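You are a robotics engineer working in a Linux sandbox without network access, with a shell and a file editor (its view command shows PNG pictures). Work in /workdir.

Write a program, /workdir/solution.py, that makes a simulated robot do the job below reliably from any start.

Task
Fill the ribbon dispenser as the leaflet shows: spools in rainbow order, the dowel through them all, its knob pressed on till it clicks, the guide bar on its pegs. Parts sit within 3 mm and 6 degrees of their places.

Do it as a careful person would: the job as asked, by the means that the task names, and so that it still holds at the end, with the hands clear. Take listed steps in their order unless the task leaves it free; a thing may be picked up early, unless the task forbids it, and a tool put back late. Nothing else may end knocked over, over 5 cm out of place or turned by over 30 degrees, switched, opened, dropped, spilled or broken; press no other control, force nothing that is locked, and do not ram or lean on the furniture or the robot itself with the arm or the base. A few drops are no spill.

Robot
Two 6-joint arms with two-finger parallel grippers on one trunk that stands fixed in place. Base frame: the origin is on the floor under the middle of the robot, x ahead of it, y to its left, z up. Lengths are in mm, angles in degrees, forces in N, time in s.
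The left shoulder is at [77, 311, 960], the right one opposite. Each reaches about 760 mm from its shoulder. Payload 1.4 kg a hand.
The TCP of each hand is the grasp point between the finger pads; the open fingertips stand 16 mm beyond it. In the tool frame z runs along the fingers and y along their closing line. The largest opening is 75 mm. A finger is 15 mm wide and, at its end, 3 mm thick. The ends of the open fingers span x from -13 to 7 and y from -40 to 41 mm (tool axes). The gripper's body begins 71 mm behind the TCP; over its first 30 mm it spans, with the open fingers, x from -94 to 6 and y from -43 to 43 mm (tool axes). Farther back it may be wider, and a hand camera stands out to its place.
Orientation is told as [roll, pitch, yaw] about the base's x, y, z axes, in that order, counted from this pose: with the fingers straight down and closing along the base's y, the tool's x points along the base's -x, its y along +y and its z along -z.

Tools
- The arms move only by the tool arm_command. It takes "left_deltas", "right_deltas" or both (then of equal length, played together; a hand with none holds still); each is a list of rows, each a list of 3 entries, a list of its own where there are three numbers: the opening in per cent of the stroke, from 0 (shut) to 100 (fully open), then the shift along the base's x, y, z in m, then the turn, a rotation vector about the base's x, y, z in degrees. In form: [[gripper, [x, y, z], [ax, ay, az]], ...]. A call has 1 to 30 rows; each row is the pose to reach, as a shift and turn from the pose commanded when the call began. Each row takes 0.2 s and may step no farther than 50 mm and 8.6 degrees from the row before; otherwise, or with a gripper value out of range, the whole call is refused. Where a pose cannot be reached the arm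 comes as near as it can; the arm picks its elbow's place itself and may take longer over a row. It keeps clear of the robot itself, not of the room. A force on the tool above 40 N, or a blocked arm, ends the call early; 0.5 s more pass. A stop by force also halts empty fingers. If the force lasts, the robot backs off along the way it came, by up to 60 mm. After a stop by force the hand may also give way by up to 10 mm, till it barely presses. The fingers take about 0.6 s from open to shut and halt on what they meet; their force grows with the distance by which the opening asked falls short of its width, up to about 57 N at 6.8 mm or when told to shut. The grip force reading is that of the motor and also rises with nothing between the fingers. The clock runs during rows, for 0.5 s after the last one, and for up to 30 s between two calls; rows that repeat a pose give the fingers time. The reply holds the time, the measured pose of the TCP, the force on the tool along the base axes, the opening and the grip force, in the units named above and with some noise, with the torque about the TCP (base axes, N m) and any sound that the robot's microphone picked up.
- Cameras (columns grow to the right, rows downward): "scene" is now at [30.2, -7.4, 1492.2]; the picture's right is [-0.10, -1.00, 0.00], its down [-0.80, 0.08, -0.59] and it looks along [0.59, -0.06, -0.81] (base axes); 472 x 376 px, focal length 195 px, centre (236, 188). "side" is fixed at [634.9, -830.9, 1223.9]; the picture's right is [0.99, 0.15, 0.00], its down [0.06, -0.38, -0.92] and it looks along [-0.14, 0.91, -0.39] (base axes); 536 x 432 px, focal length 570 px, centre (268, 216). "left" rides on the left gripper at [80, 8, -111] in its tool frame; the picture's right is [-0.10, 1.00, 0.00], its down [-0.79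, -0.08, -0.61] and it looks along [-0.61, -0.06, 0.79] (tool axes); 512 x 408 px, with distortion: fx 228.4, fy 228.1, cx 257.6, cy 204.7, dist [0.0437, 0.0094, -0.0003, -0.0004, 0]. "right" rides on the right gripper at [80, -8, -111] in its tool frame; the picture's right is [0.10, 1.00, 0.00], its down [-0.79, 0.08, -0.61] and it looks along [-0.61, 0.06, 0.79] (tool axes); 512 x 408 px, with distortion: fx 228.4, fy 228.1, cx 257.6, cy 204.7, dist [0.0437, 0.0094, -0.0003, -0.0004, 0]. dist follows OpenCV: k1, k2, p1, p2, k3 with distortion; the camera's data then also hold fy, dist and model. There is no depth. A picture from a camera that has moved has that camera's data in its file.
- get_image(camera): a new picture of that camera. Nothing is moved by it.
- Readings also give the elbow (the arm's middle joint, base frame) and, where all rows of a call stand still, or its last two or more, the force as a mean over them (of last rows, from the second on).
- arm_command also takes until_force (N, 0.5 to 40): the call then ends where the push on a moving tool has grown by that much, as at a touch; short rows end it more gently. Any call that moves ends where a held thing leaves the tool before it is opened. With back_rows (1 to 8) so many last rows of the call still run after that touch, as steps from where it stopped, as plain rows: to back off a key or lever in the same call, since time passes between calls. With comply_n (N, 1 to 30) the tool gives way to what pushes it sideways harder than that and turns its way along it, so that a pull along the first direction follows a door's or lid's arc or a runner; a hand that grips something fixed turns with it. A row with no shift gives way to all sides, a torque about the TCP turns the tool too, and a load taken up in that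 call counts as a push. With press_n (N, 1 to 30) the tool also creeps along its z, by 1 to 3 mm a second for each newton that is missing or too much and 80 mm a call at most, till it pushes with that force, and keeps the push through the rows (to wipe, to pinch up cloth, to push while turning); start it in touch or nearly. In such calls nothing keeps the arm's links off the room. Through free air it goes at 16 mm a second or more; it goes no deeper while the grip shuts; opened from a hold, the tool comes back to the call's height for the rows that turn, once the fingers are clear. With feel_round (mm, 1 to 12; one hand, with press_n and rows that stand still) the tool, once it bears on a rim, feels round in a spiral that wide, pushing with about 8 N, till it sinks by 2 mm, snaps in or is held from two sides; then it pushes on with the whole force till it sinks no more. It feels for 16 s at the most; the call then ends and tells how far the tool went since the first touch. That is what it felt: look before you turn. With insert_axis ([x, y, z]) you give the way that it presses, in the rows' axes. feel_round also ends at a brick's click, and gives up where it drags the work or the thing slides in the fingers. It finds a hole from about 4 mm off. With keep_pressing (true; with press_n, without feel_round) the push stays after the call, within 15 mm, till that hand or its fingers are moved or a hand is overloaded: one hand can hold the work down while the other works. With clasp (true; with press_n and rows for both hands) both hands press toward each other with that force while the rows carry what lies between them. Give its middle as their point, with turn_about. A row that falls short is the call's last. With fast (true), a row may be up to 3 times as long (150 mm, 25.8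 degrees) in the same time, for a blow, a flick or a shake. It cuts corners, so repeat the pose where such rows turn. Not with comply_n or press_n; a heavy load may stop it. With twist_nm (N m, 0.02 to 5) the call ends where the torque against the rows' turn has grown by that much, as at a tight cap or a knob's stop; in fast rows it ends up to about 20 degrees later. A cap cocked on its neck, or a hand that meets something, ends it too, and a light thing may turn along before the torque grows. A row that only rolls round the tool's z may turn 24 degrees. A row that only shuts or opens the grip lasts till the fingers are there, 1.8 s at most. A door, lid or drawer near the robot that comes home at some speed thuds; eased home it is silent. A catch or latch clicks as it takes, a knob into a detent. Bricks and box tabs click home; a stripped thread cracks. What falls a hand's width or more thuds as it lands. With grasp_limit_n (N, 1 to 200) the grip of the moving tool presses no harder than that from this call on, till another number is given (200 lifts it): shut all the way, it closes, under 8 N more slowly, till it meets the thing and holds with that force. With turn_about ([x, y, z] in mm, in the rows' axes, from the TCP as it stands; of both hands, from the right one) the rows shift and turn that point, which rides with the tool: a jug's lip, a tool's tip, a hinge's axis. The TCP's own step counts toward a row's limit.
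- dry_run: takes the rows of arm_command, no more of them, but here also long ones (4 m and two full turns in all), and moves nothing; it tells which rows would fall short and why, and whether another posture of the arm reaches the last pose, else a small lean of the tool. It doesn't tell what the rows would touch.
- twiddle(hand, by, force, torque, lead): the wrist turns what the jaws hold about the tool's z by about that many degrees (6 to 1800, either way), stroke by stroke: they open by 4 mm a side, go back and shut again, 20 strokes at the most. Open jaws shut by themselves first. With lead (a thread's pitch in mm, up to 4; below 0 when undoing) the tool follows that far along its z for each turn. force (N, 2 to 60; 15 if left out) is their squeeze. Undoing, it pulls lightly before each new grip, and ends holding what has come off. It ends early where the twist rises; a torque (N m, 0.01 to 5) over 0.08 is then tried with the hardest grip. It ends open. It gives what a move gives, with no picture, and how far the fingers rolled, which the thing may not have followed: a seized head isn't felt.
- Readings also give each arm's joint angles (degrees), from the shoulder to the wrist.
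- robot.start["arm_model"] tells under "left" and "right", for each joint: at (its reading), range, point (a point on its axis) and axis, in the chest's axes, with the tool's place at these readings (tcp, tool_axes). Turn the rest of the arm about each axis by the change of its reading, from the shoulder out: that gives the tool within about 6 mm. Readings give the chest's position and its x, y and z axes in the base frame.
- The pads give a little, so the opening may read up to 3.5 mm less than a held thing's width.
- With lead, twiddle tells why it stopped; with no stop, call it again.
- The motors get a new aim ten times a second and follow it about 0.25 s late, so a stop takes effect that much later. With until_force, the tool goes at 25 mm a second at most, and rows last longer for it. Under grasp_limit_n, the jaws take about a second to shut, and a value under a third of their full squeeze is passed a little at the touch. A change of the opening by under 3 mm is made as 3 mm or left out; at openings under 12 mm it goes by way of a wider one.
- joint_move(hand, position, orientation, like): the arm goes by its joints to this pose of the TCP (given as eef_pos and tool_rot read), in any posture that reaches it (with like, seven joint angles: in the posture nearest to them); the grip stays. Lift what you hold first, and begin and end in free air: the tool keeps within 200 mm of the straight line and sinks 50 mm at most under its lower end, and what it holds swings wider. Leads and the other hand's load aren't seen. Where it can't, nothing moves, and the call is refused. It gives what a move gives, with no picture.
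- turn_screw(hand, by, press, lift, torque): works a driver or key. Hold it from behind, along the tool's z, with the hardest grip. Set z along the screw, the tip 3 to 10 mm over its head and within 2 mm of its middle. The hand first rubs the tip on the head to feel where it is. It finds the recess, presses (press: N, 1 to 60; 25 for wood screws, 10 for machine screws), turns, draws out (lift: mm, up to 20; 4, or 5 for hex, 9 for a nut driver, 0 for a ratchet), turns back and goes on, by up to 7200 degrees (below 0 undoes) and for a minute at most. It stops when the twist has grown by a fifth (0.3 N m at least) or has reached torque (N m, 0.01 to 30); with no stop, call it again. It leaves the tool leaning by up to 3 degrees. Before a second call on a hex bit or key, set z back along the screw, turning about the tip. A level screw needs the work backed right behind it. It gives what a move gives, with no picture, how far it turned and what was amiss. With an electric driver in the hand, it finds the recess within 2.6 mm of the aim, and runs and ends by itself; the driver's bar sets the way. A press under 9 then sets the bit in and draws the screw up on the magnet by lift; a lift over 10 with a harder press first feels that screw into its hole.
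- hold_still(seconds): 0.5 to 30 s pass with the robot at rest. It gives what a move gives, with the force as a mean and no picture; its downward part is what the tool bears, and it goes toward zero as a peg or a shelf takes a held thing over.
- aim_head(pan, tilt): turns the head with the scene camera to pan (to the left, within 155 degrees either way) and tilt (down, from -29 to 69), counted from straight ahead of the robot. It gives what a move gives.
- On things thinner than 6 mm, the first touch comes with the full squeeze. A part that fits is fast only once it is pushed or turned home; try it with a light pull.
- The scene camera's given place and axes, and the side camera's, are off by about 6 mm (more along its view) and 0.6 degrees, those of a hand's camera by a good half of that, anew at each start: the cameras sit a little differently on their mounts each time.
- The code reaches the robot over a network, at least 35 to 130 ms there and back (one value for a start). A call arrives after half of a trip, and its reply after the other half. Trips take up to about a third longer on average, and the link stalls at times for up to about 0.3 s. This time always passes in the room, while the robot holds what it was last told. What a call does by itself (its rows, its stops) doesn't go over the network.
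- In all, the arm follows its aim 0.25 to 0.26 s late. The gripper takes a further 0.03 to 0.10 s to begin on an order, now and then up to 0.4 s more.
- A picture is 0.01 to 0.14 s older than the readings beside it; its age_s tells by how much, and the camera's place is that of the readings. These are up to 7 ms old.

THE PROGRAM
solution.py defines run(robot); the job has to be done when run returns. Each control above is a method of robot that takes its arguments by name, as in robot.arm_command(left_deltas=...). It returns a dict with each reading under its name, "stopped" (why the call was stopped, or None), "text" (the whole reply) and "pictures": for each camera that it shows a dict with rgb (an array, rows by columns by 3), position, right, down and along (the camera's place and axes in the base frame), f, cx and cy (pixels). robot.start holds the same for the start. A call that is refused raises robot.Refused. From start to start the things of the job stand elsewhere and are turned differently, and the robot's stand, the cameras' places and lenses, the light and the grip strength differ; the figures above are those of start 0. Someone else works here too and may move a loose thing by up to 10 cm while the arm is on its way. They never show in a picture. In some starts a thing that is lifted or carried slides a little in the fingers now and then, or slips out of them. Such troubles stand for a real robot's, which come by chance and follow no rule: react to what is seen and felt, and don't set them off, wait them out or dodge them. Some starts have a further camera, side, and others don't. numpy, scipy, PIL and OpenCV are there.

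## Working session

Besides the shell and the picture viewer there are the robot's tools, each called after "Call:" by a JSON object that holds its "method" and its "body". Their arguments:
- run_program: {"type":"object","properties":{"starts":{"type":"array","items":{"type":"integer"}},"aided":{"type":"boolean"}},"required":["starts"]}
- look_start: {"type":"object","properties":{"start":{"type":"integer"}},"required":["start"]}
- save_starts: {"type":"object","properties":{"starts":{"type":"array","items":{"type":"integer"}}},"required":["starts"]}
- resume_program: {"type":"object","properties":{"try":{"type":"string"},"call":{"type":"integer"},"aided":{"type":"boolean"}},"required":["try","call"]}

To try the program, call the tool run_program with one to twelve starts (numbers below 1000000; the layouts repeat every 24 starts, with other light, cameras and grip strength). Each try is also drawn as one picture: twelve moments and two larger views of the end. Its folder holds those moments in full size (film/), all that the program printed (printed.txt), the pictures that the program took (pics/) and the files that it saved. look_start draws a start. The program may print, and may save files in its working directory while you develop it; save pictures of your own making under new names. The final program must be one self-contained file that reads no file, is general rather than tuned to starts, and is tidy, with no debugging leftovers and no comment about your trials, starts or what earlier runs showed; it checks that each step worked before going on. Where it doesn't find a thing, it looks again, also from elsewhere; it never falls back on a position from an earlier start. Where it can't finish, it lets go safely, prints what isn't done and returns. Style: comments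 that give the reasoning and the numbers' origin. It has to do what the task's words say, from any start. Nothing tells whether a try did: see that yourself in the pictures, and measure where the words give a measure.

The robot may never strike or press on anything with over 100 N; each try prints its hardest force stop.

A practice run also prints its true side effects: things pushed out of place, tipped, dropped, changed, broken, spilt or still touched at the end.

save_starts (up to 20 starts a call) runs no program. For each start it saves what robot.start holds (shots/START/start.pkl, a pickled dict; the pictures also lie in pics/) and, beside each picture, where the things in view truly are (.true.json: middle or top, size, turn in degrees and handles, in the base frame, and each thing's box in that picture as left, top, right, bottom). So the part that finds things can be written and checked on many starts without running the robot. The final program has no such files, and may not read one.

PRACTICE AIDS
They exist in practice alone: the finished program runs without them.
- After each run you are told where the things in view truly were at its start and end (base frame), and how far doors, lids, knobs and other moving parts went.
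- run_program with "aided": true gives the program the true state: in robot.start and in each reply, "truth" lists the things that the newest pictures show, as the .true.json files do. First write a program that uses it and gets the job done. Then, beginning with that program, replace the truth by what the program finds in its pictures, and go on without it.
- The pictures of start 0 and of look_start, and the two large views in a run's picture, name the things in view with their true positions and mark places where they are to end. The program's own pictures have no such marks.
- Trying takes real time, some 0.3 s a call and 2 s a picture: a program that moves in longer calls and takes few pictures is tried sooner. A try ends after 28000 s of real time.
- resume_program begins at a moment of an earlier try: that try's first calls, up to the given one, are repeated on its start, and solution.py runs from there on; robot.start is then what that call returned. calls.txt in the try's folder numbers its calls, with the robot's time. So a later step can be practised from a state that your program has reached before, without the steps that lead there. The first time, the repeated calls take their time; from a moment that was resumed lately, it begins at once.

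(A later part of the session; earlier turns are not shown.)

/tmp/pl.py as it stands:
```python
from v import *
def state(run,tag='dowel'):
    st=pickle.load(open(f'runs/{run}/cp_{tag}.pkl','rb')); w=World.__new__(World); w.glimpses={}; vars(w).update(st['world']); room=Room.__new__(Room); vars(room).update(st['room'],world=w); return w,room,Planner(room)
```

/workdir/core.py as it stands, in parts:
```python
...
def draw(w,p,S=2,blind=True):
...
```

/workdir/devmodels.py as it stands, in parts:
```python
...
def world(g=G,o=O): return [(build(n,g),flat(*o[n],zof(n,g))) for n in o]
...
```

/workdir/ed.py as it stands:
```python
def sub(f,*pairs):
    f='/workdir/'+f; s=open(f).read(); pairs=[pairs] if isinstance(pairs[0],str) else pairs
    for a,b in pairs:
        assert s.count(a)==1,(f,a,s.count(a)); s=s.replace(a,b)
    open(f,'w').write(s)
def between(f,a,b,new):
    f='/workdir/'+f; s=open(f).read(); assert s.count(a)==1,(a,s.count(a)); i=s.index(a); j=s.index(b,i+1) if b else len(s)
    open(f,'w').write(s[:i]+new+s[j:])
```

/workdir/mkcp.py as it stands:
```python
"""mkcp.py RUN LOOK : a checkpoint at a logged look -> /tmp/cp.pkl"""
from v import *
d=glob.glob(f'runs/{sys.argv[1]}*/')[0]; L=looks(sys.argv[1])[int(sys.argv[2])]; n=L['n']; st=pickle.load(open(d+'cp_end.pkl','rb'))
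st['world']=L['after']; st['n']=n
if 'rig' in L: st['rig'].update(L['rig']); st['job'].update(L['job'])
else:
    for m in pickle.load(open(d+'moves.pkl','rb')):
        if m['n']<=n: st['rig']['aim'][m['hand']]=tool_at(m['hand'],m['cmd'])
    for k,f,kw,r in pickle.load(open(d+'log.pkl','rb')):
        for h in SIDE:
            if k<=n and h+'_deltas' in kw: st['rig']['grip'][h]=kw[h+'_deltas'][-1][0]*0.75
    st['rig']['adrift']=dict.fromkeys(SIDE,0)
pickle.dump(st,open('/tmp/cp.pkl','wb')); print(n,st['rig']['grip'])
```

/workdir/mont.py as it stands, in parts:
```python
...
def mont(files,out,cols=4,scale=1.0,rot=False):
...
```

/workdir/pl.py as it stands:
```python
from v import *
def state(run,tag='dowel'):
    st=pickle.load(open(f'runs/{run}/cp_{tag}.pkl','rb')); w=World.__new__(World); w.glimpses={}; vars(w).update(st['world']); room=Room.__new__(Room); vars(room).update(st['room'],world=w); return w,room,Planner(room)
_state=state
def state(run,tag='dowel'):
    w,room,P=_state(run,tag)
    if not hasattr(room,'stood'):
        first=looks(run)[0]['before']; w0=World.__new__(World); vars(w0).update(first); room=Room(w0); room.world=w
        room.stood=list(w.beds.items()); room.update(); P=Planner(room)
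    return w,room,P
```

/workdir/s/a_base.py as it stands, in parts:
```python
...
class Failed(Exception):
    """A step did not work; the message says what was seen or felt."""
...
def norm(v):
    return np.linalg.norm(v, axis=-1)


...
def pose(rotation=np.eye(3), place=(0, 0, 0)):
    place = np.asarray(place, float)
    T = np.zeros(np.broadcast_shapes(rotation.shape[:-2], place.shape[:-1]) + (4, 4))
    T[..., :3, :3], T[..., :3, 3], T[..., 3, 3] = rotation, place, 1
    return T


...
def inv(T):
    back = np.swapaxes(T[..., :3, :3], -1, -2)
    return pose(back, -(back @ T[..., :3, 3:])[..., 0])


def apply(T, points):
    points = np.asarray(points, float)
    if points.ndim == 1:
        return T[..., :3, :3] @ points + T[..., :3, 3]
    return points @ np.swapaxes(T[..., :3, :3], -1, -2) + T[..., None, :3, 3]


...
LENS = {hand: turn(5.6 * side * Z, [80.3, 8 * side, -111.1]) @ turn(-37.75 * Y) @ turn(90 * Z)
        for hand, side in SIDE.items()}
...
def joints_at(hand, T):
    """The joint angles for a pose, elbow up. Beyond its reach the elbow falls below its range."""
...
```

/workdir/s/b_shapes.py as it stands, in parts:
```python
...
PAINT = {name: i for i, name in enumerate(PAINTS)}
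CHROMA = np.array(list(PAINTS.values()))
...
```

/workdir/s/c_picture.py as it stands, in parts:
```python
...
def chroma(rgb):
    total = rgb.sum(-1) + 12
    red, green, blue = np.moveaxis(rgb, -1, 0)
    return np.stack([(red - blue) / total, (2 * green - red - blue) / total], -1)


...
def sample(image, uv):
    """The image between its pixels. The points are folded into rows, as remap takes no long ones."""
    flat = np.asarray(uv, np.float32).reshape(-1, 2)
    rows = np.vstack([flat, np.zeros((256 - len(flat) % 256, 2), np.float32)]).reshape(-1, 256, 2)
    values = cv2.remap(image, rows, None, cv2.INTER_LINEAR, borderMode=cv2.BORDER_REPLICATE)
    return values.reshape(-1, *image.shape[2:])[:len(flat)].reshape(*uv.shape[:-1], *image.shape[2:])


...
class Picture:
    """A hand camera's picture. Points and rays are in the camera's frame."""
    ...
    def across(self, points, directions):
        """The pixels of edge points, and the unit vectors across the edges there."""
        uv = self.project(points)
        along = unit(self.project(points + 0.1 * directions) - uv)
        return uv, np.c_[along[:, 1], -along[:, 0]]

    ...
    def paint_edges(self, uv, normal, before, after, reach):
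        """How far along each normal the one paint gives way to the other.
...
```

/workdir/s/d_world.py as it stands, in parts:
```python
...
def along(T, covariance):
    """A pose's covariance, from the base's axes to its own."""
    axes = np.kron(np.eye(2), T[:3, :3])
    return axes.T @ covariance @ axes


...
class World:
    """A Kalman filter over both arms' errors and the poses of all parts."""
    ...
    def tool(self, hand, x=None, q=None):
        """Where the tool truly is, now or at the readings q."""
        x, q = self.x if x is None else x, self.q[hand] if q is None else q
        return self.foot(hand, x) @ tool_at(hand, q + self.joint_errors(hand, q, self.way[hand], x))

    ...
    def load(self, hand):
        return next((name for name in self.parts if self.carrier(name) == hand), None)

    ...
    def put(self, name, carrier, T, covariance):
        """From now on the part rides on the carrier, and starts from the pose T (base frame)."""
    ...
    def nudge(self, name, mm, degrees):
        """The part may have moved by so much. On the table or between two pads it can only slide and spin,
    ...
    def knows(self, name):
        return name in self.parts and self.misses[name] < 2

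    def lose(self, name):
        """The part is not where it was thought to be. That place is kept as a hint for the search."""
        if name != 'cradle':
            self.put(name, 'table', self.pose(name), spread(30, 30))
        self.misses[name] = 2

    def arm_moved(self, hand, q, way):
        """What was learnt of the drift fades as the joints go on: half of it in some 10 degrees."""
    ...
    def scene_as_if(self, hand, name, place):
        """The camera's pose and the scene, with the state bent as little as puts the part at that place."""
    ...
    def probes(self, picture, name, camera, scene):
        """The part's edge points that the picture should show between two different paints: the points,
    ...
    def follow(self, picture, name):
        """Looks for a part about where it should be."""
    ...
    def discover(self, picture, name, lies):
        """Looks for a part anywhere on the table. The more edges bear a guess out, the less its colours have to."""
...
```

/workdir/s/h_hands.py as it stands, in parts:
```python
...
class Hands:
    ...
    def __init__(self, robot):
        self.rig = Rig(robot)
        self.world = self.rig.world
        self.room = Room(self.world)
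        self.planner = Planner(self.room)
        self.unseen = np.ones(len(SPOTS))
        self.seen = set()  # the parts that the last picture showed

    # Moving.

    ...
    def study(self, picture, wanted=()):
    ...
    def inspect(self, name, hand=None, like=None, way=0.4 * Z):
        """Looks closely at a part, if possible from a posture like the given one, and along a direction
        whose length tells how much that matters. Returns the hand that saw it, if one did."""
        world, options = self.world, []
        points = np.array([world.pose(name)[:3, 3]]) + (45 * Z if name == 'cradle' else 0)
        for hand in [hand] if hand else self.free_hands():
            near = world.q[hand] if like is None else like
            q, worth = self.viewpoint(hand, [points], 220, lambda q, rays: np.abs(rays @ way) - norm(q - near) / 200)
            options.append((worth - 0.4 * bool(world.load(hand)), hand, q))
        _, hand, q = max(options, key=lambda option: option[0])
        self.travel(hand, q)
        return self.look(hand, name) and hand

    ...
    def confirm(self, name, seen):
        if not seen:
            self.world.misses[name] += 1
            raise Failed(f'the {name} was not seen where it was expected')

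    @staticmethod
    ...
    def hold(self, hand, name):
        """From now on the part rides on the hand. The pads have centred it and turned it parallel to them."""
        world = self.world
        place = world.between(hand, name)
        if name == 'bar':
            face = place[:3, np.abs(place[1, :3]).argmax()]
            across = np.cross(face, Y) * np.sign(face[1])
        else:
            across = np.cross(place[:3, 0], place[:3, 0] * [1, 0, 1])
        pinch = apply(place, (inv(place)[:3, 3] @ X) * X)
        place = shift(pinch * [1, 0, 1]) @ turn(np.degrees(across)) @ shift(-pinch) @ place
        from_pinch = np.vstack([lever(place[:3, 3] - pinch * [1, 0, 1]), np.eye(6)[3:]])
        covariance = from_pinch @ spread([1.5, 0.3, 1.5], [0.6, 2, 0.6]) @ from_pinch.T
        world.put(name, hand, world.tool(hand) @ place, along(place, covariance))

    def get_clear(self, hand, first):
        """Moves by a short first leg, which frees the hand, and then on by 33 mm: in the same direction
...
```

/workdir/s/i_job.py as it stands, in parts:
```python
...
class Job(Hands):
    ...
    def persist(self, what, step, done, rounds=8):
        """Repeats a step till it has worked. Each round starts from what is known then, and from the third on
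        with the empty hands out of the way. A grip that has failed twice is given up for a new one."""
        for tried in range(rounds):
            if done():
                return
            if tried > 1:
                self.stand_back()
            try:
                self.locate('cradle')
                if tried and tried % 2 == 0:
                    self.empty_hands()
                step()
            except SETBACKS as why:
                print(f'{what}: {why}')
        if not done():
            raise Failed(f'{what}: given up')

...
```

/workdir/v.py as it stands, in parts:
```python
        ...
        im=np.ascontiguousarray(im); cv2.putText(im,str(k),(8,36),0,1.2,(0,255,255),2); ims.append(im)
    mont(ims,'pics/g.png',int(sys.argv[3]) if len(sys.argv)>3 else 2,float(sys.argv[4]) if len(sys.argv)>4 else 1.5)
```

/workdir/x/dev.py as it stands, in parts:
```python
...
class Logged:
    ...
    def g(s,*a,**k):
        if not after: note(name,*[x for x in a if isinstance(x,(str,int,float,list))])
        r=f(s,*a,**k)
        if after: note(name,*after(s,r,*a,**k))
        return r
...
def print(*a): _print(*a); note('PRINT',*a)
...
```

```bash
cd /workdir; export OMP_NUM_THREADS=1; cat runs/029_start163/pics/333_left.json | tr -d ' \n'; echo; sed -n 1,40p s/c_picture.py | grep -n -A14 "def __init__"; grep -n "^LENS" -A2 s/a_base.py; cat > rp.py <<'E'
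"""replay an unaided try's hand pictures through a world"""
from pl import *
def shot(run,tag):
    f=glob.glob(f'runs/{run}/pics/{tag}_*.json')[0]; d=json.load(open(f)); hand='left' if 'left' in f.split('/')[-1] else 'right'
    d['rgb']=cv2.imread(f[:-4]+'png')[...,::-1]
    C=pose(np.array([d['right'],d['down'],d['along']]).T,d['position']); u,_,vt=np.linalg.svd(C[:3,:3]); C[:3,:3]=u@vt
    return hand,d,joints_at(hand,C@inv(LENS[hand]))
def show(w,name):
    T=w.pose(name); return '%s at %s x %s z %s'%(name,T[:3,3].round(),T[:3,0].round(2),T[:3,2].round(2))
E
cat > /tmp/q.py <<'E'
from rp import *
w,room,P=state('030_start163','knob'); w.nudge('cradle',6,3); w.lose('bar')
_acc=World.accept
def acc(s,h,n,g):
    if n in('bar','cradle'): print('      accept',n,'%.2f/%d'%(g.share,g.count))
    _acc(s,h,n,g)
World.accept=acc; ims=[]
for tag,op,ex in ((327,0,0),(330,0,1),(333,29,0),(337,29,0),(339,29,1),(342,29,0),(344,29,1),(346,29,0),(349,29,0)):
    hand,d,q=shot('029_start163',tag); w.arm_moved(hand,q,np.zeros(6)); w.opening[hand]=op; p=Picture(hand,d)
    seen=w.study(p,('bar',)); print(tag,'bar' in seen,show(w,'bar'),w.misses['bar'])
    if 'bar' not in seen and w.knows('bar'): s=w.follow(p,'bar'); print('   follow %.2f/%d'%(s.share,s.count))
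    if ex: print('   examine',w.discover(p,'bar',range(3)),show(w,'bar'))
    im=draw(w,p,2,False); cv2.putText(im,str(tag),(8,36),0,1.2,(0,255,255),2); ims.append(im)
mont([ims[i] for i in (1,2,4,7)],'pics/g.png',2,1.4)
E
python3 - < /tmp/q.py
```

```text
{"position":[432.1,219.3,922.6],"right":[0.9981,-0.0496,0.0389],"down":[-0.063,-0.7749,0.6288],"along":[-0.0011,-0.6301,-0.7765],"f":228.4,"cx":257.6,"cy":204.7,"fy":228.1,"dist":[0.0437,0.0094,-0.0003,-0.0004,0],"model":"radial","age_s":0.051}
38:    def __init__(self, hand, data):
39-        self.hand, self.rgb = hand, data['rgb'].astype(np.float32)
40-        self.size = np.array(self.rgb.shape[1::-1])
121:LENS = {hand: turn(5.6 * side * Z, [80.3, 8 * side, -111.1]) @ turn(-37.75 * Y) @ turn(90 * Z)
122-        for hand, side in SIDE.items()}
123-# Friction holds each joint so many degrees behind its command (measured by moving to and fro).
      accept cradle 0.78/129
      accept bar 0.96/78
327 True bar at [428. 136. 748.] x [-0.13  0.99  0.01] z [0.99 0.13 0.  ] 0
      accept cradle 0.68/152
      accept bar 1.00/59
330 True bar at [429. 137. 748.] x [-0.13  0.99  0.  ] z [ 0.99  0.13 -0.  ] 0
      accept bar 1.00/59
   examine True bar at [427. 138. 748.] x [-0.12  0.99 -0.  ] z [ 0.99  0.12 -0.  ]
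      accept cradle 0.85/124
333 False bar at [427. 138. 748.] x [-0.12  0.99  0.  ] z [ 0.99  0.12 -0.  ] 0
   follow 0.39/157
      accept cradle 0.82/179
      accept bar 0.99/84
337 True bar at [427. 138. 748.] x [-0.12  0.99 -0.  ] z [ 0.99  0.12 -0.  ] 0
      accept cradle 0.73/131
      accept bar 1.00/46
339 True bar at [428. 138. 748.] x [-0.12  0.99 -0.  ] z [ 0.99  0.12 -0.  ] 0
   examine False bar at [428. 138. 748.] x [-0.12  0.99 -0.  ] z [ 0.99  0.12 -0.  ]
      accept cradle 0.90/182
      accept bar 0.99/68
342 True bar at [427. 138. 748.] x [-0.12  0.99  0.  ] z [0.99 0.12 0.  ] 0
      accept cradle 0.65/164
      accept bar 1.00/70
344 True bar at [427. 138. 748.] x [-0.12  0.99  0.  ] z [0.99 0.12 0.  ] 0
      accept bar 1.00/71
   examine True bar at [427. 138. 748.] x [-0.12  0.99 -0.  ] z [ 0.99  0.12 -0.  ]
      accept cradle 0.78/126
346 False bar at [427. 138. 748.] x [-0.12  0.99 -0.  ] z [ 0.99  0.12 -0.  ] 0
   follow 0.45/155
      accept cradle 0.83/166
      accept bar 1.00/49
349 True bar at [427. 138. 748.] x [-0.12  0.99  0.  ] z [ 0.99  0.12 -0.  ] 0
```

View /workdir/pics/g.png

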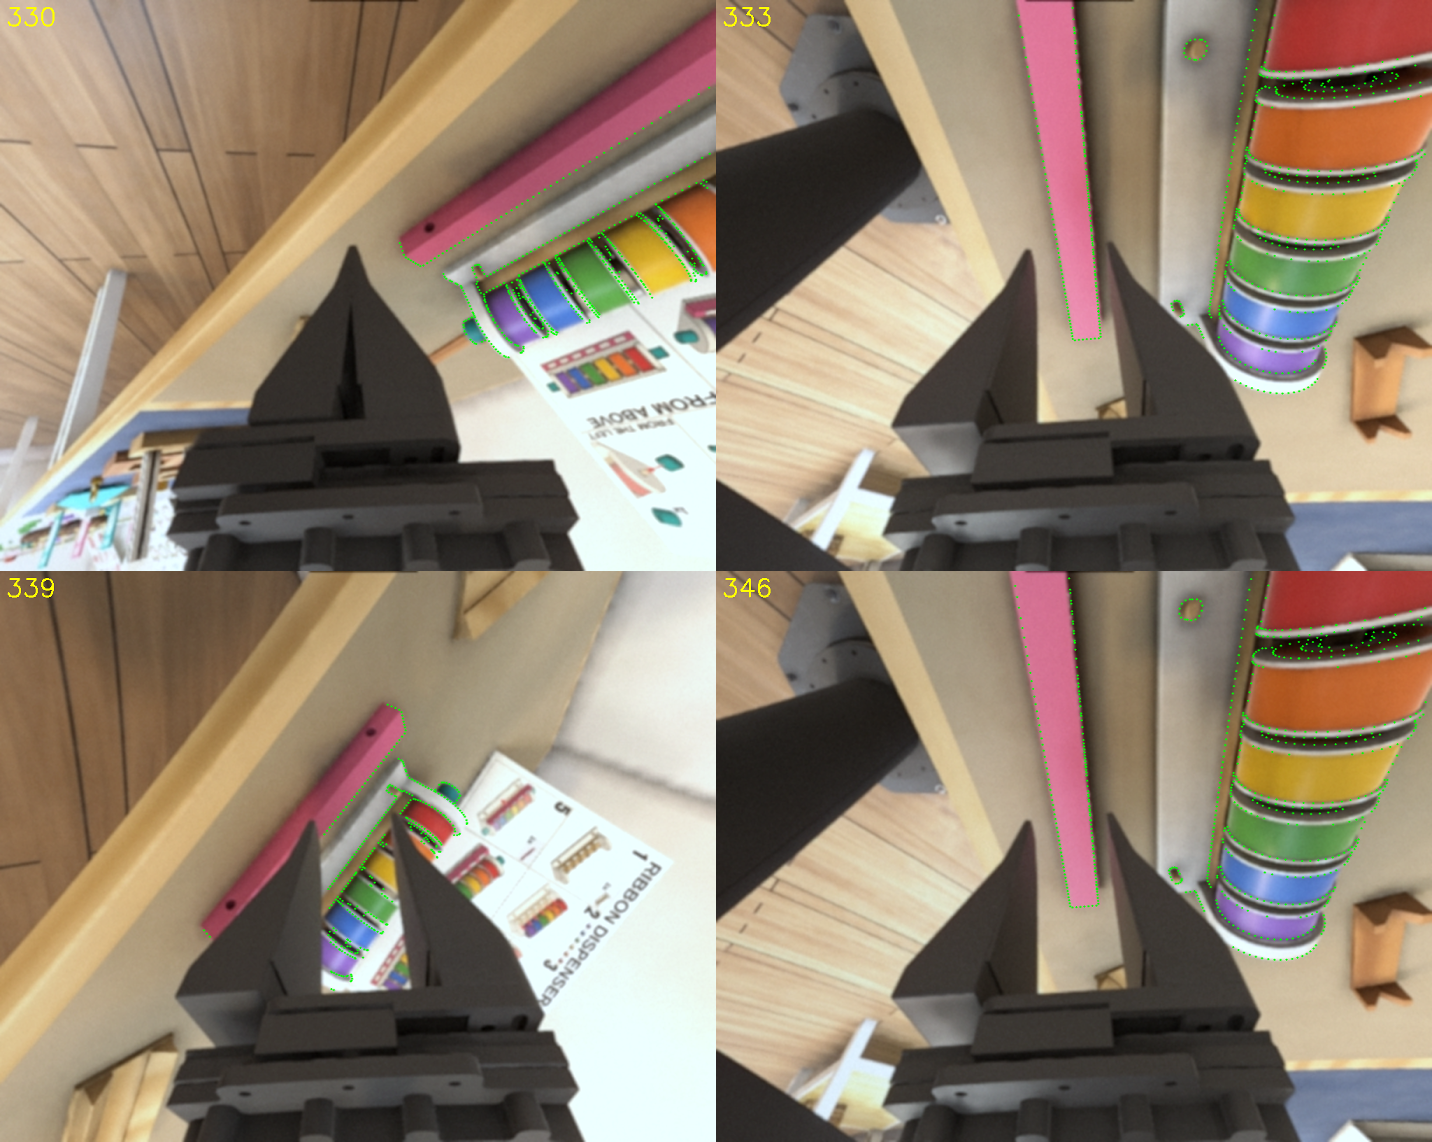

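```bash
cd /workdir; cat s/c_picture.py; sed -n '/def sight/,/def match_colours/p' s/d_world.py | tail -n 16
```

```text
# ------------------------------------------------------------------------------------- pictures

GRIPPER_TINT = np.array([1.06, 1, 0.935])  # the colours are balanced so that the gripper's black has this tint


def chroma(rgb):
    total = rgb.sum(-1) + 12
    red, green, blue = np.moveaxis(rgb, -1, 0)
    return np.stack([(red - blue) / total, (2 * green - red - blue) / total], -1)


def unlike(seen, expected, room=0):
    """Below 1 where a chroma may be the expected one. Shade and gloss pale a colour, but hardly turn its hue."""
    colour, off = expected - CHROMA[PAINT['black']], seen - expected
    paler = (off * unit(colour)).sum(-1) ** 2
    hue = (off ** 2).sum(-1) - paler
    return paler / (0.042 + 0.33 * norm(colour) + room) ** 2 + hue / (0.042 + 0.09 * norm(colour) + room) ** 2


def sample(image, uv):
    """The image between its pixels. The points are folded into rows, as remap takes no long ones."""
    flat = np.asarray(uv, np.float32).reshape(-1, 2)
    rows = np.vstack([flat, np.zeros((256 - len(flat) % 256, 2), np.float32)]).reshape(-1, 256, 2)
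    values = cv2.remap(image, rows, None, cv2.INTER_LINEAR, borderMode=cv2.BORDER_REPLICATE)
    return values.reshape(-1, *image.shape[2:])[:len(flat)].reshape(*uv.shape[:-1], *image.shape[2:])


def steepest(profiles):
    """Where in each row of colours, sampled every half pixel, the change is, counted from its middle."""
    way = unit(profiles[:, -3:].mean(1) - profiles[:, :3].mean(1))
    weight = np.maximum((np.diff(profiles, axis=1) * way[:, None]).sum(-1), 0) ** 2 * [0.3, 0.7, 1, 1, 1, 1, 0.7, 0.3]
    return (weight * (np.arange(8) - 3.5) / 2).sum(1) / (weight.sum(1) + 1e-9)


class Picture:
    """A hand camera's picture. Points and rays are in the camera's frame."""

    def __init__(self, hand, data):
        self.hand, self.rgb = hand, data['rgb'].astype(np.float32)
        self.size = np.array(self.rgb.shape[1::-1])
        # The given centre counts from the first pixel's corner, OpenCV from its middle.
        self.matrix = np.diag([data['f'], data.get('fy', data['f']), 1.0])
        self.matrix[:2, 2] = data['cx'] - 0.5, data['cy'] - 0.5
        self.dist = np.array(data.get('dist', np.zeros(5)), float)
        self.chroma = self.light = self.blind = None

    def project(self, points):
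        x, y = np.moveaxis(np.clip(points[..., :2] / np.maximum(points[..., 2:], 1), -3, 3), -1, 0)
        k1, k2, p1, p2, k3 = self.dist
        r2 = x * x + y * y
        grow = 1 + r2 * (k1 + r2 * (k2 + r2 * k3))
        bent = np.stack([x * grow + 2 * p1 * x * y + p2 * (r2 + 2 * x * x),
                         y * grow + p1 * (r2 + 2 * y * y) + 2 * p2 * x * y], -1)
        return bent * np.diag(self.matrix)[:2] + self.matrix[:2, 2]

    def rays(self, uv):
        xy = cv2.undistortPoints(np.array(uv, float).reshape(-1, 1, 2), self.matrix, self.dist).reshape(-1, 2)
        return unit(np.c_[xy, np.ones(len(xy))])

    def grid(self, pitch, low=(0, 0), high=(np.inf, np.inf)):
        spans = [np.arange(a, b, pitch) for a, b in zip(np.maximum(low, 0), np.minimum(high, self.size))]
        return np.stack(np.meshgrid(*spans), -1)

    def balance(self, gains, black, inner, outer):
        """Sets the colours, and the brightness in units of the gripper's. Blind are the picture's frame, the
        gripper's model (inner), and whatever is black near it (outer), each with its blurred edge."""
        self.rgb *= gains
        soft = cv2.GaussianBlur(self.rgb, (0, 0), 0.7)
        self.chroma, self.light = chroma(soft), soft.mean(-1) / np.float32(black)
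        black = outer & (self.light < 1.6) & (norm(self.chroma - CHROMA[PAINT['black']]) < 0.05)
        blind = inner | cv2.morphologyEx(black.astype(np.uint8), cv2.MORPH_OPEN, np.ones((5, 5)))
        blind[:2] = blind[-2:] = blind[:, :2] = blind[:, -2:] = 1
        self.blind = cv2.dilate(blind, np.ones((5, 5))).astype(np.float32)

    def sees(self, points):
        return (sample(self.blind, self.project(points)) == 0) & (points[..., 2] > 40)

    def across(self, points, directions):
        """The pixels of edge points, and the unit vectors across the edges there."""
        uv = self.project(points)
        along = unit(self.project(points + 0.1 * directions) - uv)
        return uv, np.c_[along[:, 1], -along[:, 0]]

    def profiles(self, uv, normal, reach):
        steps = np.arange(-reach - 2, reach + 2.01, 0.5)
        line, along = uv[:, None] + steps[:, None] * normal[:, None], normal[:, None, ::-1] * [1, -1]
        return steps[4:-4], np.mean([sample(self.rgb, line + aside * along) for aside in (-0.8, 0, 0.8)], 0)

    def best_edges(self, offsets, profiles, score, reach):
        """The best score in each row, with a liking for the near ones; and whether it is an edge at all."""
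        best = (np.minimum(score, 1 + 0.1 * score) * np.exp(-0.5 * (offsets / (reach + 0.5)) ** 2)).argmax(1)
        rows = np.arange(len(best))
        found = (score[rows, best] > 0.25) & (best > 0) & (best < len(offsets) - 1)
        return offsets[best] + steepest(profiles[rows[:, None], best[:, None] + np.arange(9)]), found

    def paint_edges(self, uv, normal, before, after, reach):
        """How far along each normal the one paint gives way to the other.

        The search goes by chroma, so that shadows' edges don't count; only holes are told by darkness."""
        offsets, rgb = self.profiles(uv, normal, reach)
        seen = np.concatenate([chroma(rgb), 0.12 * np.log(rgb.mean(-1, keepdims=True) + 10)], -1)
        brighter = 1.0 * (before == PAINT['hole']) - (after == PAINT['hole'])
        change = np.c_[CHROMA[after] - CHROMA[before], 0.07 * brighter]
        size = norm(change)[:, None]
        score = ((seen[:, 6:-2] - seen[:, 2:-6]) * change[:, None]).sum(-1) / size ** 2
        for paint, near, far in ((before, seen[:, 1:-7], seen[:, :-8]), (after, seen[:, 7:-1], seen[:, 8:])):
            score *= np.exp(-0.35 * unlike((near + far)[..., :2] / 2, CHROMA[paint, None], 0.15 * size))
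        return self.best_edges(offsets, rgb, score, reach)

    def finger_edges(self, uv, normal, reach):
        """How far along each normal the black of a finger ends."""
        offsets, rgb = self.profiles(uv, normal, reach)
        light = np.log(rgb.mean(-1) + 8)
        even = np.abs(light[:, 1:-7] - light[:, :1]) < 0.3
        return self.best_edges(offsets, rgb, 1.5 * (light[:, 6:-2] - light[:, 2:-6]) * even, reach)

    def misfit(self, uv, expected, room):
        """0 where a pixel has the expected chroma, up to 1 where it has not, and a half where it can't tell."""
        seen, hidden = np.split(sample(np.dstack([self.chroma, self.blind]), uv), [2], -1)
        return np.where(hidden[..., 0] > 0, 0.5, np.minimum(unlike(seen, expected, room), 1))

    def patches(self, paint):
        """The pixels of each patch of a paint."""
        mask = (unlike(self.chroma, CHROMA[PAINT[paint]]) < (0.7 if paint == 'white' else 1.2)) & (self.blind == 0)
        mask &= self.light > (1.7 if paint == 'white' else 0.5)
        mask = cv2.morphologyEx(mask.astype(np.uint8), cv2.MORPH_OPEN, np.ones((2, 2)))
        mask = cv2.morphologyEx(mask, cv2.MORPH_CLOSE, np.ones((7, 7)))
        count, labels, stats, _ = cv2.connectedComponentsWithStats(mask)
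        return [np.argwhere(labels == i)[:, ::-1] for i in range(1, count) if stats[i, cv2.CC_STAT_AREA] >= 20]


            points, directions, before, after, outward = self.probes(picture, name, camera, scene)
            if len(points) < 10:
                return Sighting(place, np.zeros((6, 6)), np.zeros(6), 0, len(points))
            # A strong colour bleeds into a weak one and a bright part into its ground, by some 0.2 pixels;
            # and the part may be 0.1 mm stouter or slimmer than its model.
            biases = np.c_[0.2 * np.sign(norm(CHROMA[before]) - norm(CHROMA[after])), 0.15 * outward,
                           0.1 * outward * picture.matrix[0, 0] / apply(place, points)[:, 2]]
            for reach in (reach, reach - 0.5):
                uv, normal = picture.across(apply(place, points), directions @ place[:3, :3].T)
                offset, found = picture.paint_edges(uv, normal, before, after, reach)
                targets = uv + offset[:, None] * normal
                place, information, pull, offs = self.fit(
                    picture, place, prior, points[found], targets[found], normal[found], reach / 3, biases[found])
        return Sighting(place, information, pull, (np.abs(offs) < 0.9).sum() / len(points), len(points))

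    def match_colours(self, picture, name, place, covariance, scene, rounds=(400, 150, 150, 100)):
```

```bash
cd /workdir; export OMP_NUM_THREADS=1; cat > /tmp/q.py <<'E'
from rp import *
import collections
w,room,P=state('030_start163','knob'); w.nudge('cradle',6,3); w.lose('bar'); names={v:k for k,v in PAINT.items()}
for tag,op,ex in ((327,0,0),(330,0,1),(333,29,0)):
    hand,d,q=shot('029_start163',tag); w.arm_moved(hand,q,np.zeros(6)); w.opening[hand]=op; p=Picture(hand,d)
    seen=w.study(p,('bar',))
s=w.follow(p,'bar'); camera,scene=w.scene_as_if(hand,'bar',s.place)
pts,dirs,b,a,o=w.probes(p,'bar',camera,scene); uv,nm=p.across(apply(s.place,pts),dirs@s.place[:3,:3].T); off,found=p.paint_edges(uv,nm,b,a,1.5)
G=collections.defaultdict(list)
for i in range(len(pts)): G[tuple(pts[i,1:].round()),names[b[i]],names[a[i]]].append(i)
for k,i in G.items(): print(k,len(i),'found',found[i].sum(),'off',np.median(off[i]).round(2),'seen',chroma(sample(p.rgb,uv[i]-2*nm[i])).mean(0).round(2),chroma(sample(p.rgb,uv[i]+2*nm[i])).mean(0).round(2),'rgb',sample(p.rgb,uv[i]-2*nm[i]).mean(0).round(),sample(p.rgb,uv[i]+2*nm[i]).mean(0).round())
print({n:CHROMA[PAINT[n]] for n in PAINT}); print(inv(s.place)[:3,3])
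im=cv2.resize(np.clip(p.rgb,0,255).astype(np.uint8)[...,::-1][0:260,190:320],None,fx=4,fy=4,interpolation=cv2.INTER_CUBIC); raw=im.copy()
for u,f in zip(uv,found): cv2.circle(im,tuple(np.round((u-[190,0])*4+1.5).astype(int)),2,(0,255,0) if f else (255,0,0),-1)
cv2.imwrite('pics/g.png',np.hstack([raw,im]))
E
python3 - < /tmp/q.py
```

```text
((np.float64(8.0), np.float64(-10.0)), 'table', 'pink') 60 found 58 off -0.21 seen [ 0.1  -0.03] [ 0.12 -0.22] rgb [157. 131. 117.] [226. 136. 164.]
((np.float64(8.0), np.float64(10.0)), 'table', 'pink') 59 found 5 off -0.77 seen [ 0.15 -0.11] [ 0.14 -0.25] rgb [89. 63. 58.] [219. 122. 151.]
((np.float64(5.0), np.float64(10.0)), 'pink', 'table') 23 found 0 off 0.89 seen [ 0.15 -0.26] [ 0.16 -0.12] rgb [216. 116. 144.] [79. 52. 48.]
((np.float64(8.0), np.float64(-9.0)), 'pink', 'table') 1 found 0 off -0.1 seen [ 0.09 -0.16] [ 0.08 -0.01] rgb [231. 157. 179.] [202. 177. 158.]
((np.float64(8.0), np.float64(-6.0)), 'pink', 'table') 1 found 1 off -0.01 seen [ 0.1 -0.2] [ 0.08 -0.01] rgb [234. 149. 178.] [200. 176. 158.]
((np.float64(8.0), np.float64(-3.0)), 'pink', 'table') 1 found 1 off -0.07 seen [ 0.1 -0.2] [ 0.08 -0.01] rgb [234. 148. 178.] [197. 174. 155.]
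((np.float64(8.0), np.float64(0.0)), 'pink', 'table') 1 found 1 off 0.09 seen [ 0.1  -0.21] [ 0.08 -0.01] rgb [233. 145. 177.] [196. 171. 154.]
((np.float64(5.0), np.float64(10.0)), 'table', 'pink') 1 found 0 off -0.85 seen [ 0.18 -0.11] [ 0.17 -0.27] rgb [71. 46. 40.] [208. 107. 130.]
((np.float64(8.0), np.float64(3.0)), 'pink', 'table') 1 found 1 off 0.34 seen [ 0.1  -0.21] [ 0.08 -0.02] rgb [232. 143. 175.] [198. 171. 156.]
((np.float64(8.0), np.float64(6.0)), 'pink', 'table') 1 found 1 off 0.46 seen [ 0.1  -0.21] [ 0.08 -0.01] rgb [233. 144. 175.] [197. 173. 155.]
((np.float64(8.0), np.float64(9.0)), 'pink', 'table') 1 found 0 off 0.09 seen [ 0.1  -0.18] [ 0.08 -0.01] rgb [223. 146. 167.] [197. 175. 157.]
{'table': array([0.1 , 0.03]), 'white': array([0.04, 0.  ]), 'paper': array([0.  , 0.01]), 'hole': array([0.04, 0.  ]), 'black': array([0.04, 0.  ]), 'wood': array([0.2 , 0.03]), 'teak': array([ 0.26, -0.03]), 'beech': array([0.18, 0.04]), 'teal': array([-0.23,  0.24]), 'pink': array([ 0.19, -0.28]), 'red': array([ 0.38, -0.32]), 'orange': array([ 0.41, -0.1 ]), 'yellow': array([0.37, 0.17]), 'green': array([0.07, 0.38]), 'blue': array([-0.28, -0.1 ]), 'purple': array([-0.08, -0.24])}
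[ 79.48 165.63   8.41]
```

View /workdir/pics/g.png

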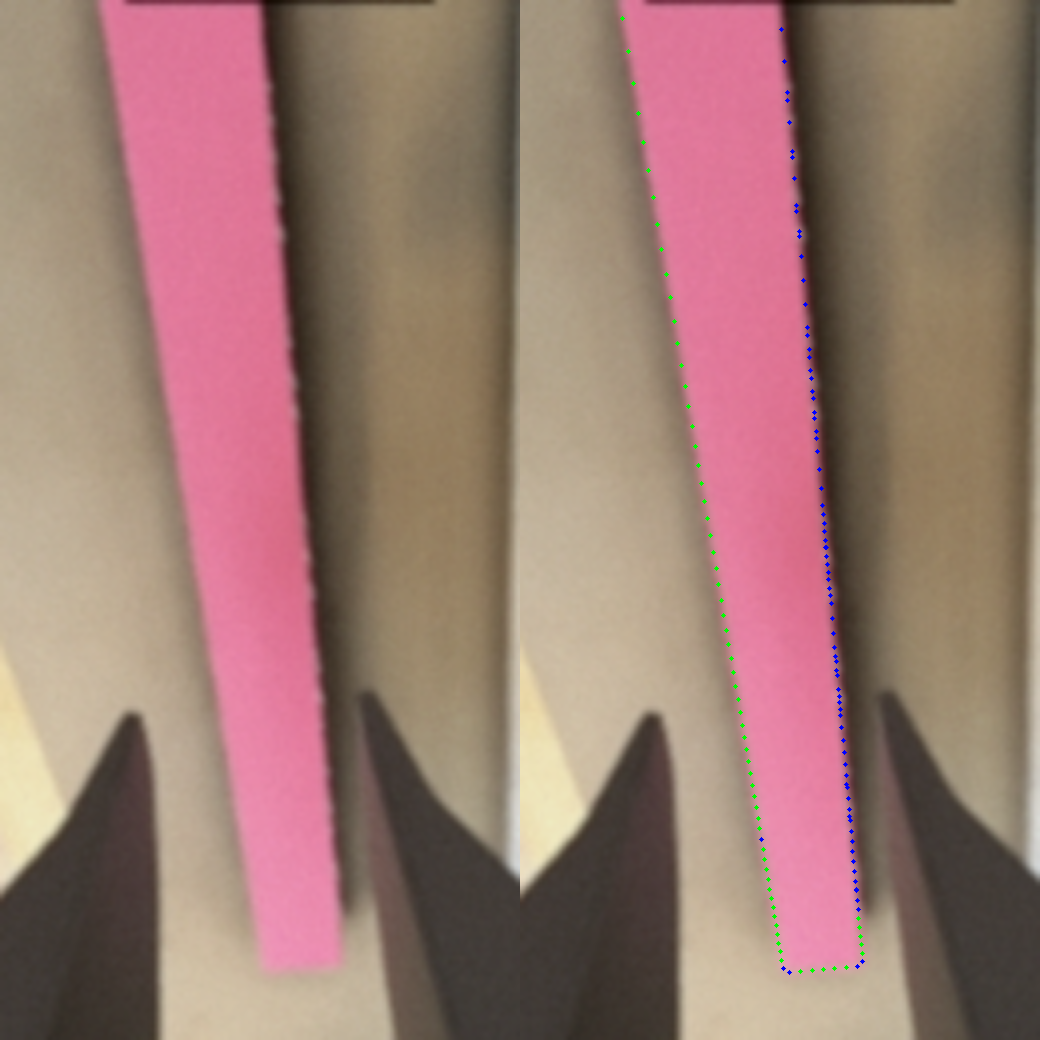

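```bash
cd /workdir; export OMP_NUM_THREADS=1; cat > /tmp/q.py <<'E'
from ed import *
sub('s/h_hands.py','''        self.seen = set()  # the parts that the last picture showed
''','''        self.seen = set()  # the parts that the last picture showed
        self.missed = {}  # name: the places at which the part was missed in this step, since it was last gripped
''')
sub('s/h_hands.py','''        if not seen:
            self.world.misses[name] += 1
            raise Failed(f'the {name} was not seen where it was expected')
''','''        """Ends the round if a part was missed. But where that has happened twice before, and each time another
        view has found it in the same place, it is this view that fails, as when a deep shadow hides an edge."""
        if not seen:
            places = self.missed.setdefault(name, [])
            places.append(self.world.pose(name)[:3, 3])
            if (norm(places - places[-1]) < 6).sum() < 3:
                self.world.misses[name] += 1
                raise Failed(f'the {name} was not seen where it was expected')
            self.world.misses[name] = 0
''')
sub('s/h_hands.py','''        world.put(name, hand, world.tool(hand) @ place, along(place, covariance))
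''','''        world.put(name, hand, world.tool(hand) @ place, along(place, covariance))
        self.missed.pop(name, None)
''')
sub('s/h_hands.py','''        points = np.array([world.pose(name)[:3, 3]]) + (45 * Z if name == 'cradle' else 0)
''','''        points = apply(world.pose(name), {'cradle': [45 * Z], 'bar': [-70 * X, 0 * X, 70 * X]}.get(name, [0 * X]))
''')
sub('s/i_job.py','''        for tried in range(rounds):
            if done():''','''        self.missed = {}
        for tried in range(rounds):
            if done():''')
E
python3 - < /tmp/q.py; awk 'length>120 {print FILENAME": "FNR}' s/*.py; grep -n "^def apply" -A4 s/a_base.py; grep -n "resume\|RESUME" build.py mkcp.py; sed -n 280,288p runs/029_start163/calls.txt; python3 - <<'E'
import pickle
st=pickle.load(open('/workdir/runs/030_start163/cp_knob.pkl','rb')); print(st['rig'].keys(),st['job'].keys(),st['n'])
E
grep -n "" fake.py | sed -n 1,12p | cut -c1-160
```

```text
83:def apply(T, points):
84-    points = np.asarray(points, float)
85-    if points.ndim == 1:
86-        return T[..., :3, :3] @ points + T[..., :3, 3]
87-    return points @ np.swapaxes(T[..., :3, :3], -1, -2) + T[..., None, :3, 3]
build.py:6:    src+='\nRESUME=%r\n'%(base64.b85encode(zlib.compress(open(cp[0],'rb').read())) if cp else None)
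build.py:8:        import pickle; print('resume at call',pickle.load(open(cp[0],'rb'))['n'])
280 641.4 s arm_command
281 643.8 s arm_command
282 645.9 s arm_command
283 647.4 s arm_command
284 652.3 s arm_command
285 652.3 s get_image
286 657.9 s arm_command
287 659.5 s arm_command
288 659.6 s get_image
dict_keys(['aim', 'guesses', 'grip', 'heard']) dict_keys(['unseen', 'seen', 'pressed_at']) 263
1:"""fake.py layouts [exp.py] : the program's logic on a robot without errors, contacts or pictures"""
2:from core import *
3:exec(open('x/dev.py').read().split('_study=World.study')[0])
4:class Refused(Exception): pass
5:class Fake:
6:    Refused=Refused
7:    def __init__(s,n):
8:        s.start=pickle.load(open(f'shots/{n%100}/start.pkl','rb')); s.T={h:Tof(s.start,h) for h in SIDE}; s.op={h:75. for h in SIDE}; s.clock=0; s.n=0; s.trut
9:    def reply(s):
10:        r={'clock':s.clock,'stopped':None,'text':''}; r.update({'heard':'snap'} if getattr(s,'click',0) else {}); s.click=0
11:        for h in SIDE:
12:            T=s.T[h]@inv(FINGERS_DOWN); r.update({h+'_eef_pos':T[:3,3],h+'_tool_rot':Rotation.from_matrix(T[:3,:3]).as_euler('xyz',degrees=True),h+'_opening'
```

```bash
cd /workdir && ls && ls s x old | head -100 && wc -l s/*.py
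```

```text
armfit.py
ba.pkl
ba.py
ba2.pkl
build.py
cams.pkl
core.py
crop.py
dev.py
devmodels.py
ed.py
fake.py
find.py
kin0.py
kn.py
layouts.pkl
lg.sh
mkcp.py
mkfind.py
mont.py
old
pics
pl.py
plan.py
res.py
rp.py
runs
s
shots
solution.py
src
start0
t.py
t2.py
t3.py
tab.py
top.py
v.py
walls.pkl
x
old:
s_013
s_014
s_016
s_018
s_019
s_020
s_021
s_022
s_023
s_024
s_025
s_026
s_026b
s_027
s_028
s_029
solution_029.py

s:
a_base.py
b_shapes.py
c_picture.py
d_world.py
e_rig.py
f_room.py
g_grasps.py
h_hands.py
i_job.py
z_run.py

x:
all1.py
all2.py
all3.py
collect.py
dev.py
dowel.py
drop.py
hook.py
log.py
push.py
spools.py
   189 s/a_base.py
   247 s/b_shapes.py
   131 s/c_picture.py
   551 s/d_world.py
   129 s/e_rig.py
   194 s/f_room.py
   256 s/g_grasps.py
   456 s/h_hands.py
   541 s/i_job.py
    13 s/z_run.py
  2707 total
```

```bash
cd /workdir && diff -r old/s_029 s -x __pycache__
```

```text
diff -r -x __pycache__ old/s_029/h_hands.py s/h_hands.py
29a30
>         self.missed = {}  # name: the places at which the part was missed in this step, since it was last gripped
272c273
<         points = np.array([world.pose(name)[:3, 3]]) + (45 * Z if name == 'cradle' else 0)
---
>         points = apply(world.pose(name), {'cradle': [45 * Z], 'bar': [-70 * X, 0 * X, 70 * X]}.get(name, [0 * X]))
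317a319,320
>         """Ends the round if a part was missed. But where that has happened twice before, and each time another
>         view has found it in the same place, it is this view that fails, as when a deep shadow hides an edge."""
319,320c322,327
<             self.world.misses[name] += 1
<             raise Failed(f'the {name} was not seen where it was expected')
---
>             places = self.missed.setdefault(name, [])
>             places.append(self.world.pose(name)[:3, 3])
>             if (norm(places - places[-1]) < 6).sum() < 3:
>                 self.world.misses[name] += 1
>                 raise Failed(f'the {name} was not seen where it was expected')
>             self.world.misses[name] = 0
373a381
>         self.missed.pop(name, None)
diff -r -x __pycache__ old/s_029/i_job.py s/i_job.py
459a460
>         self.missed = {}
```

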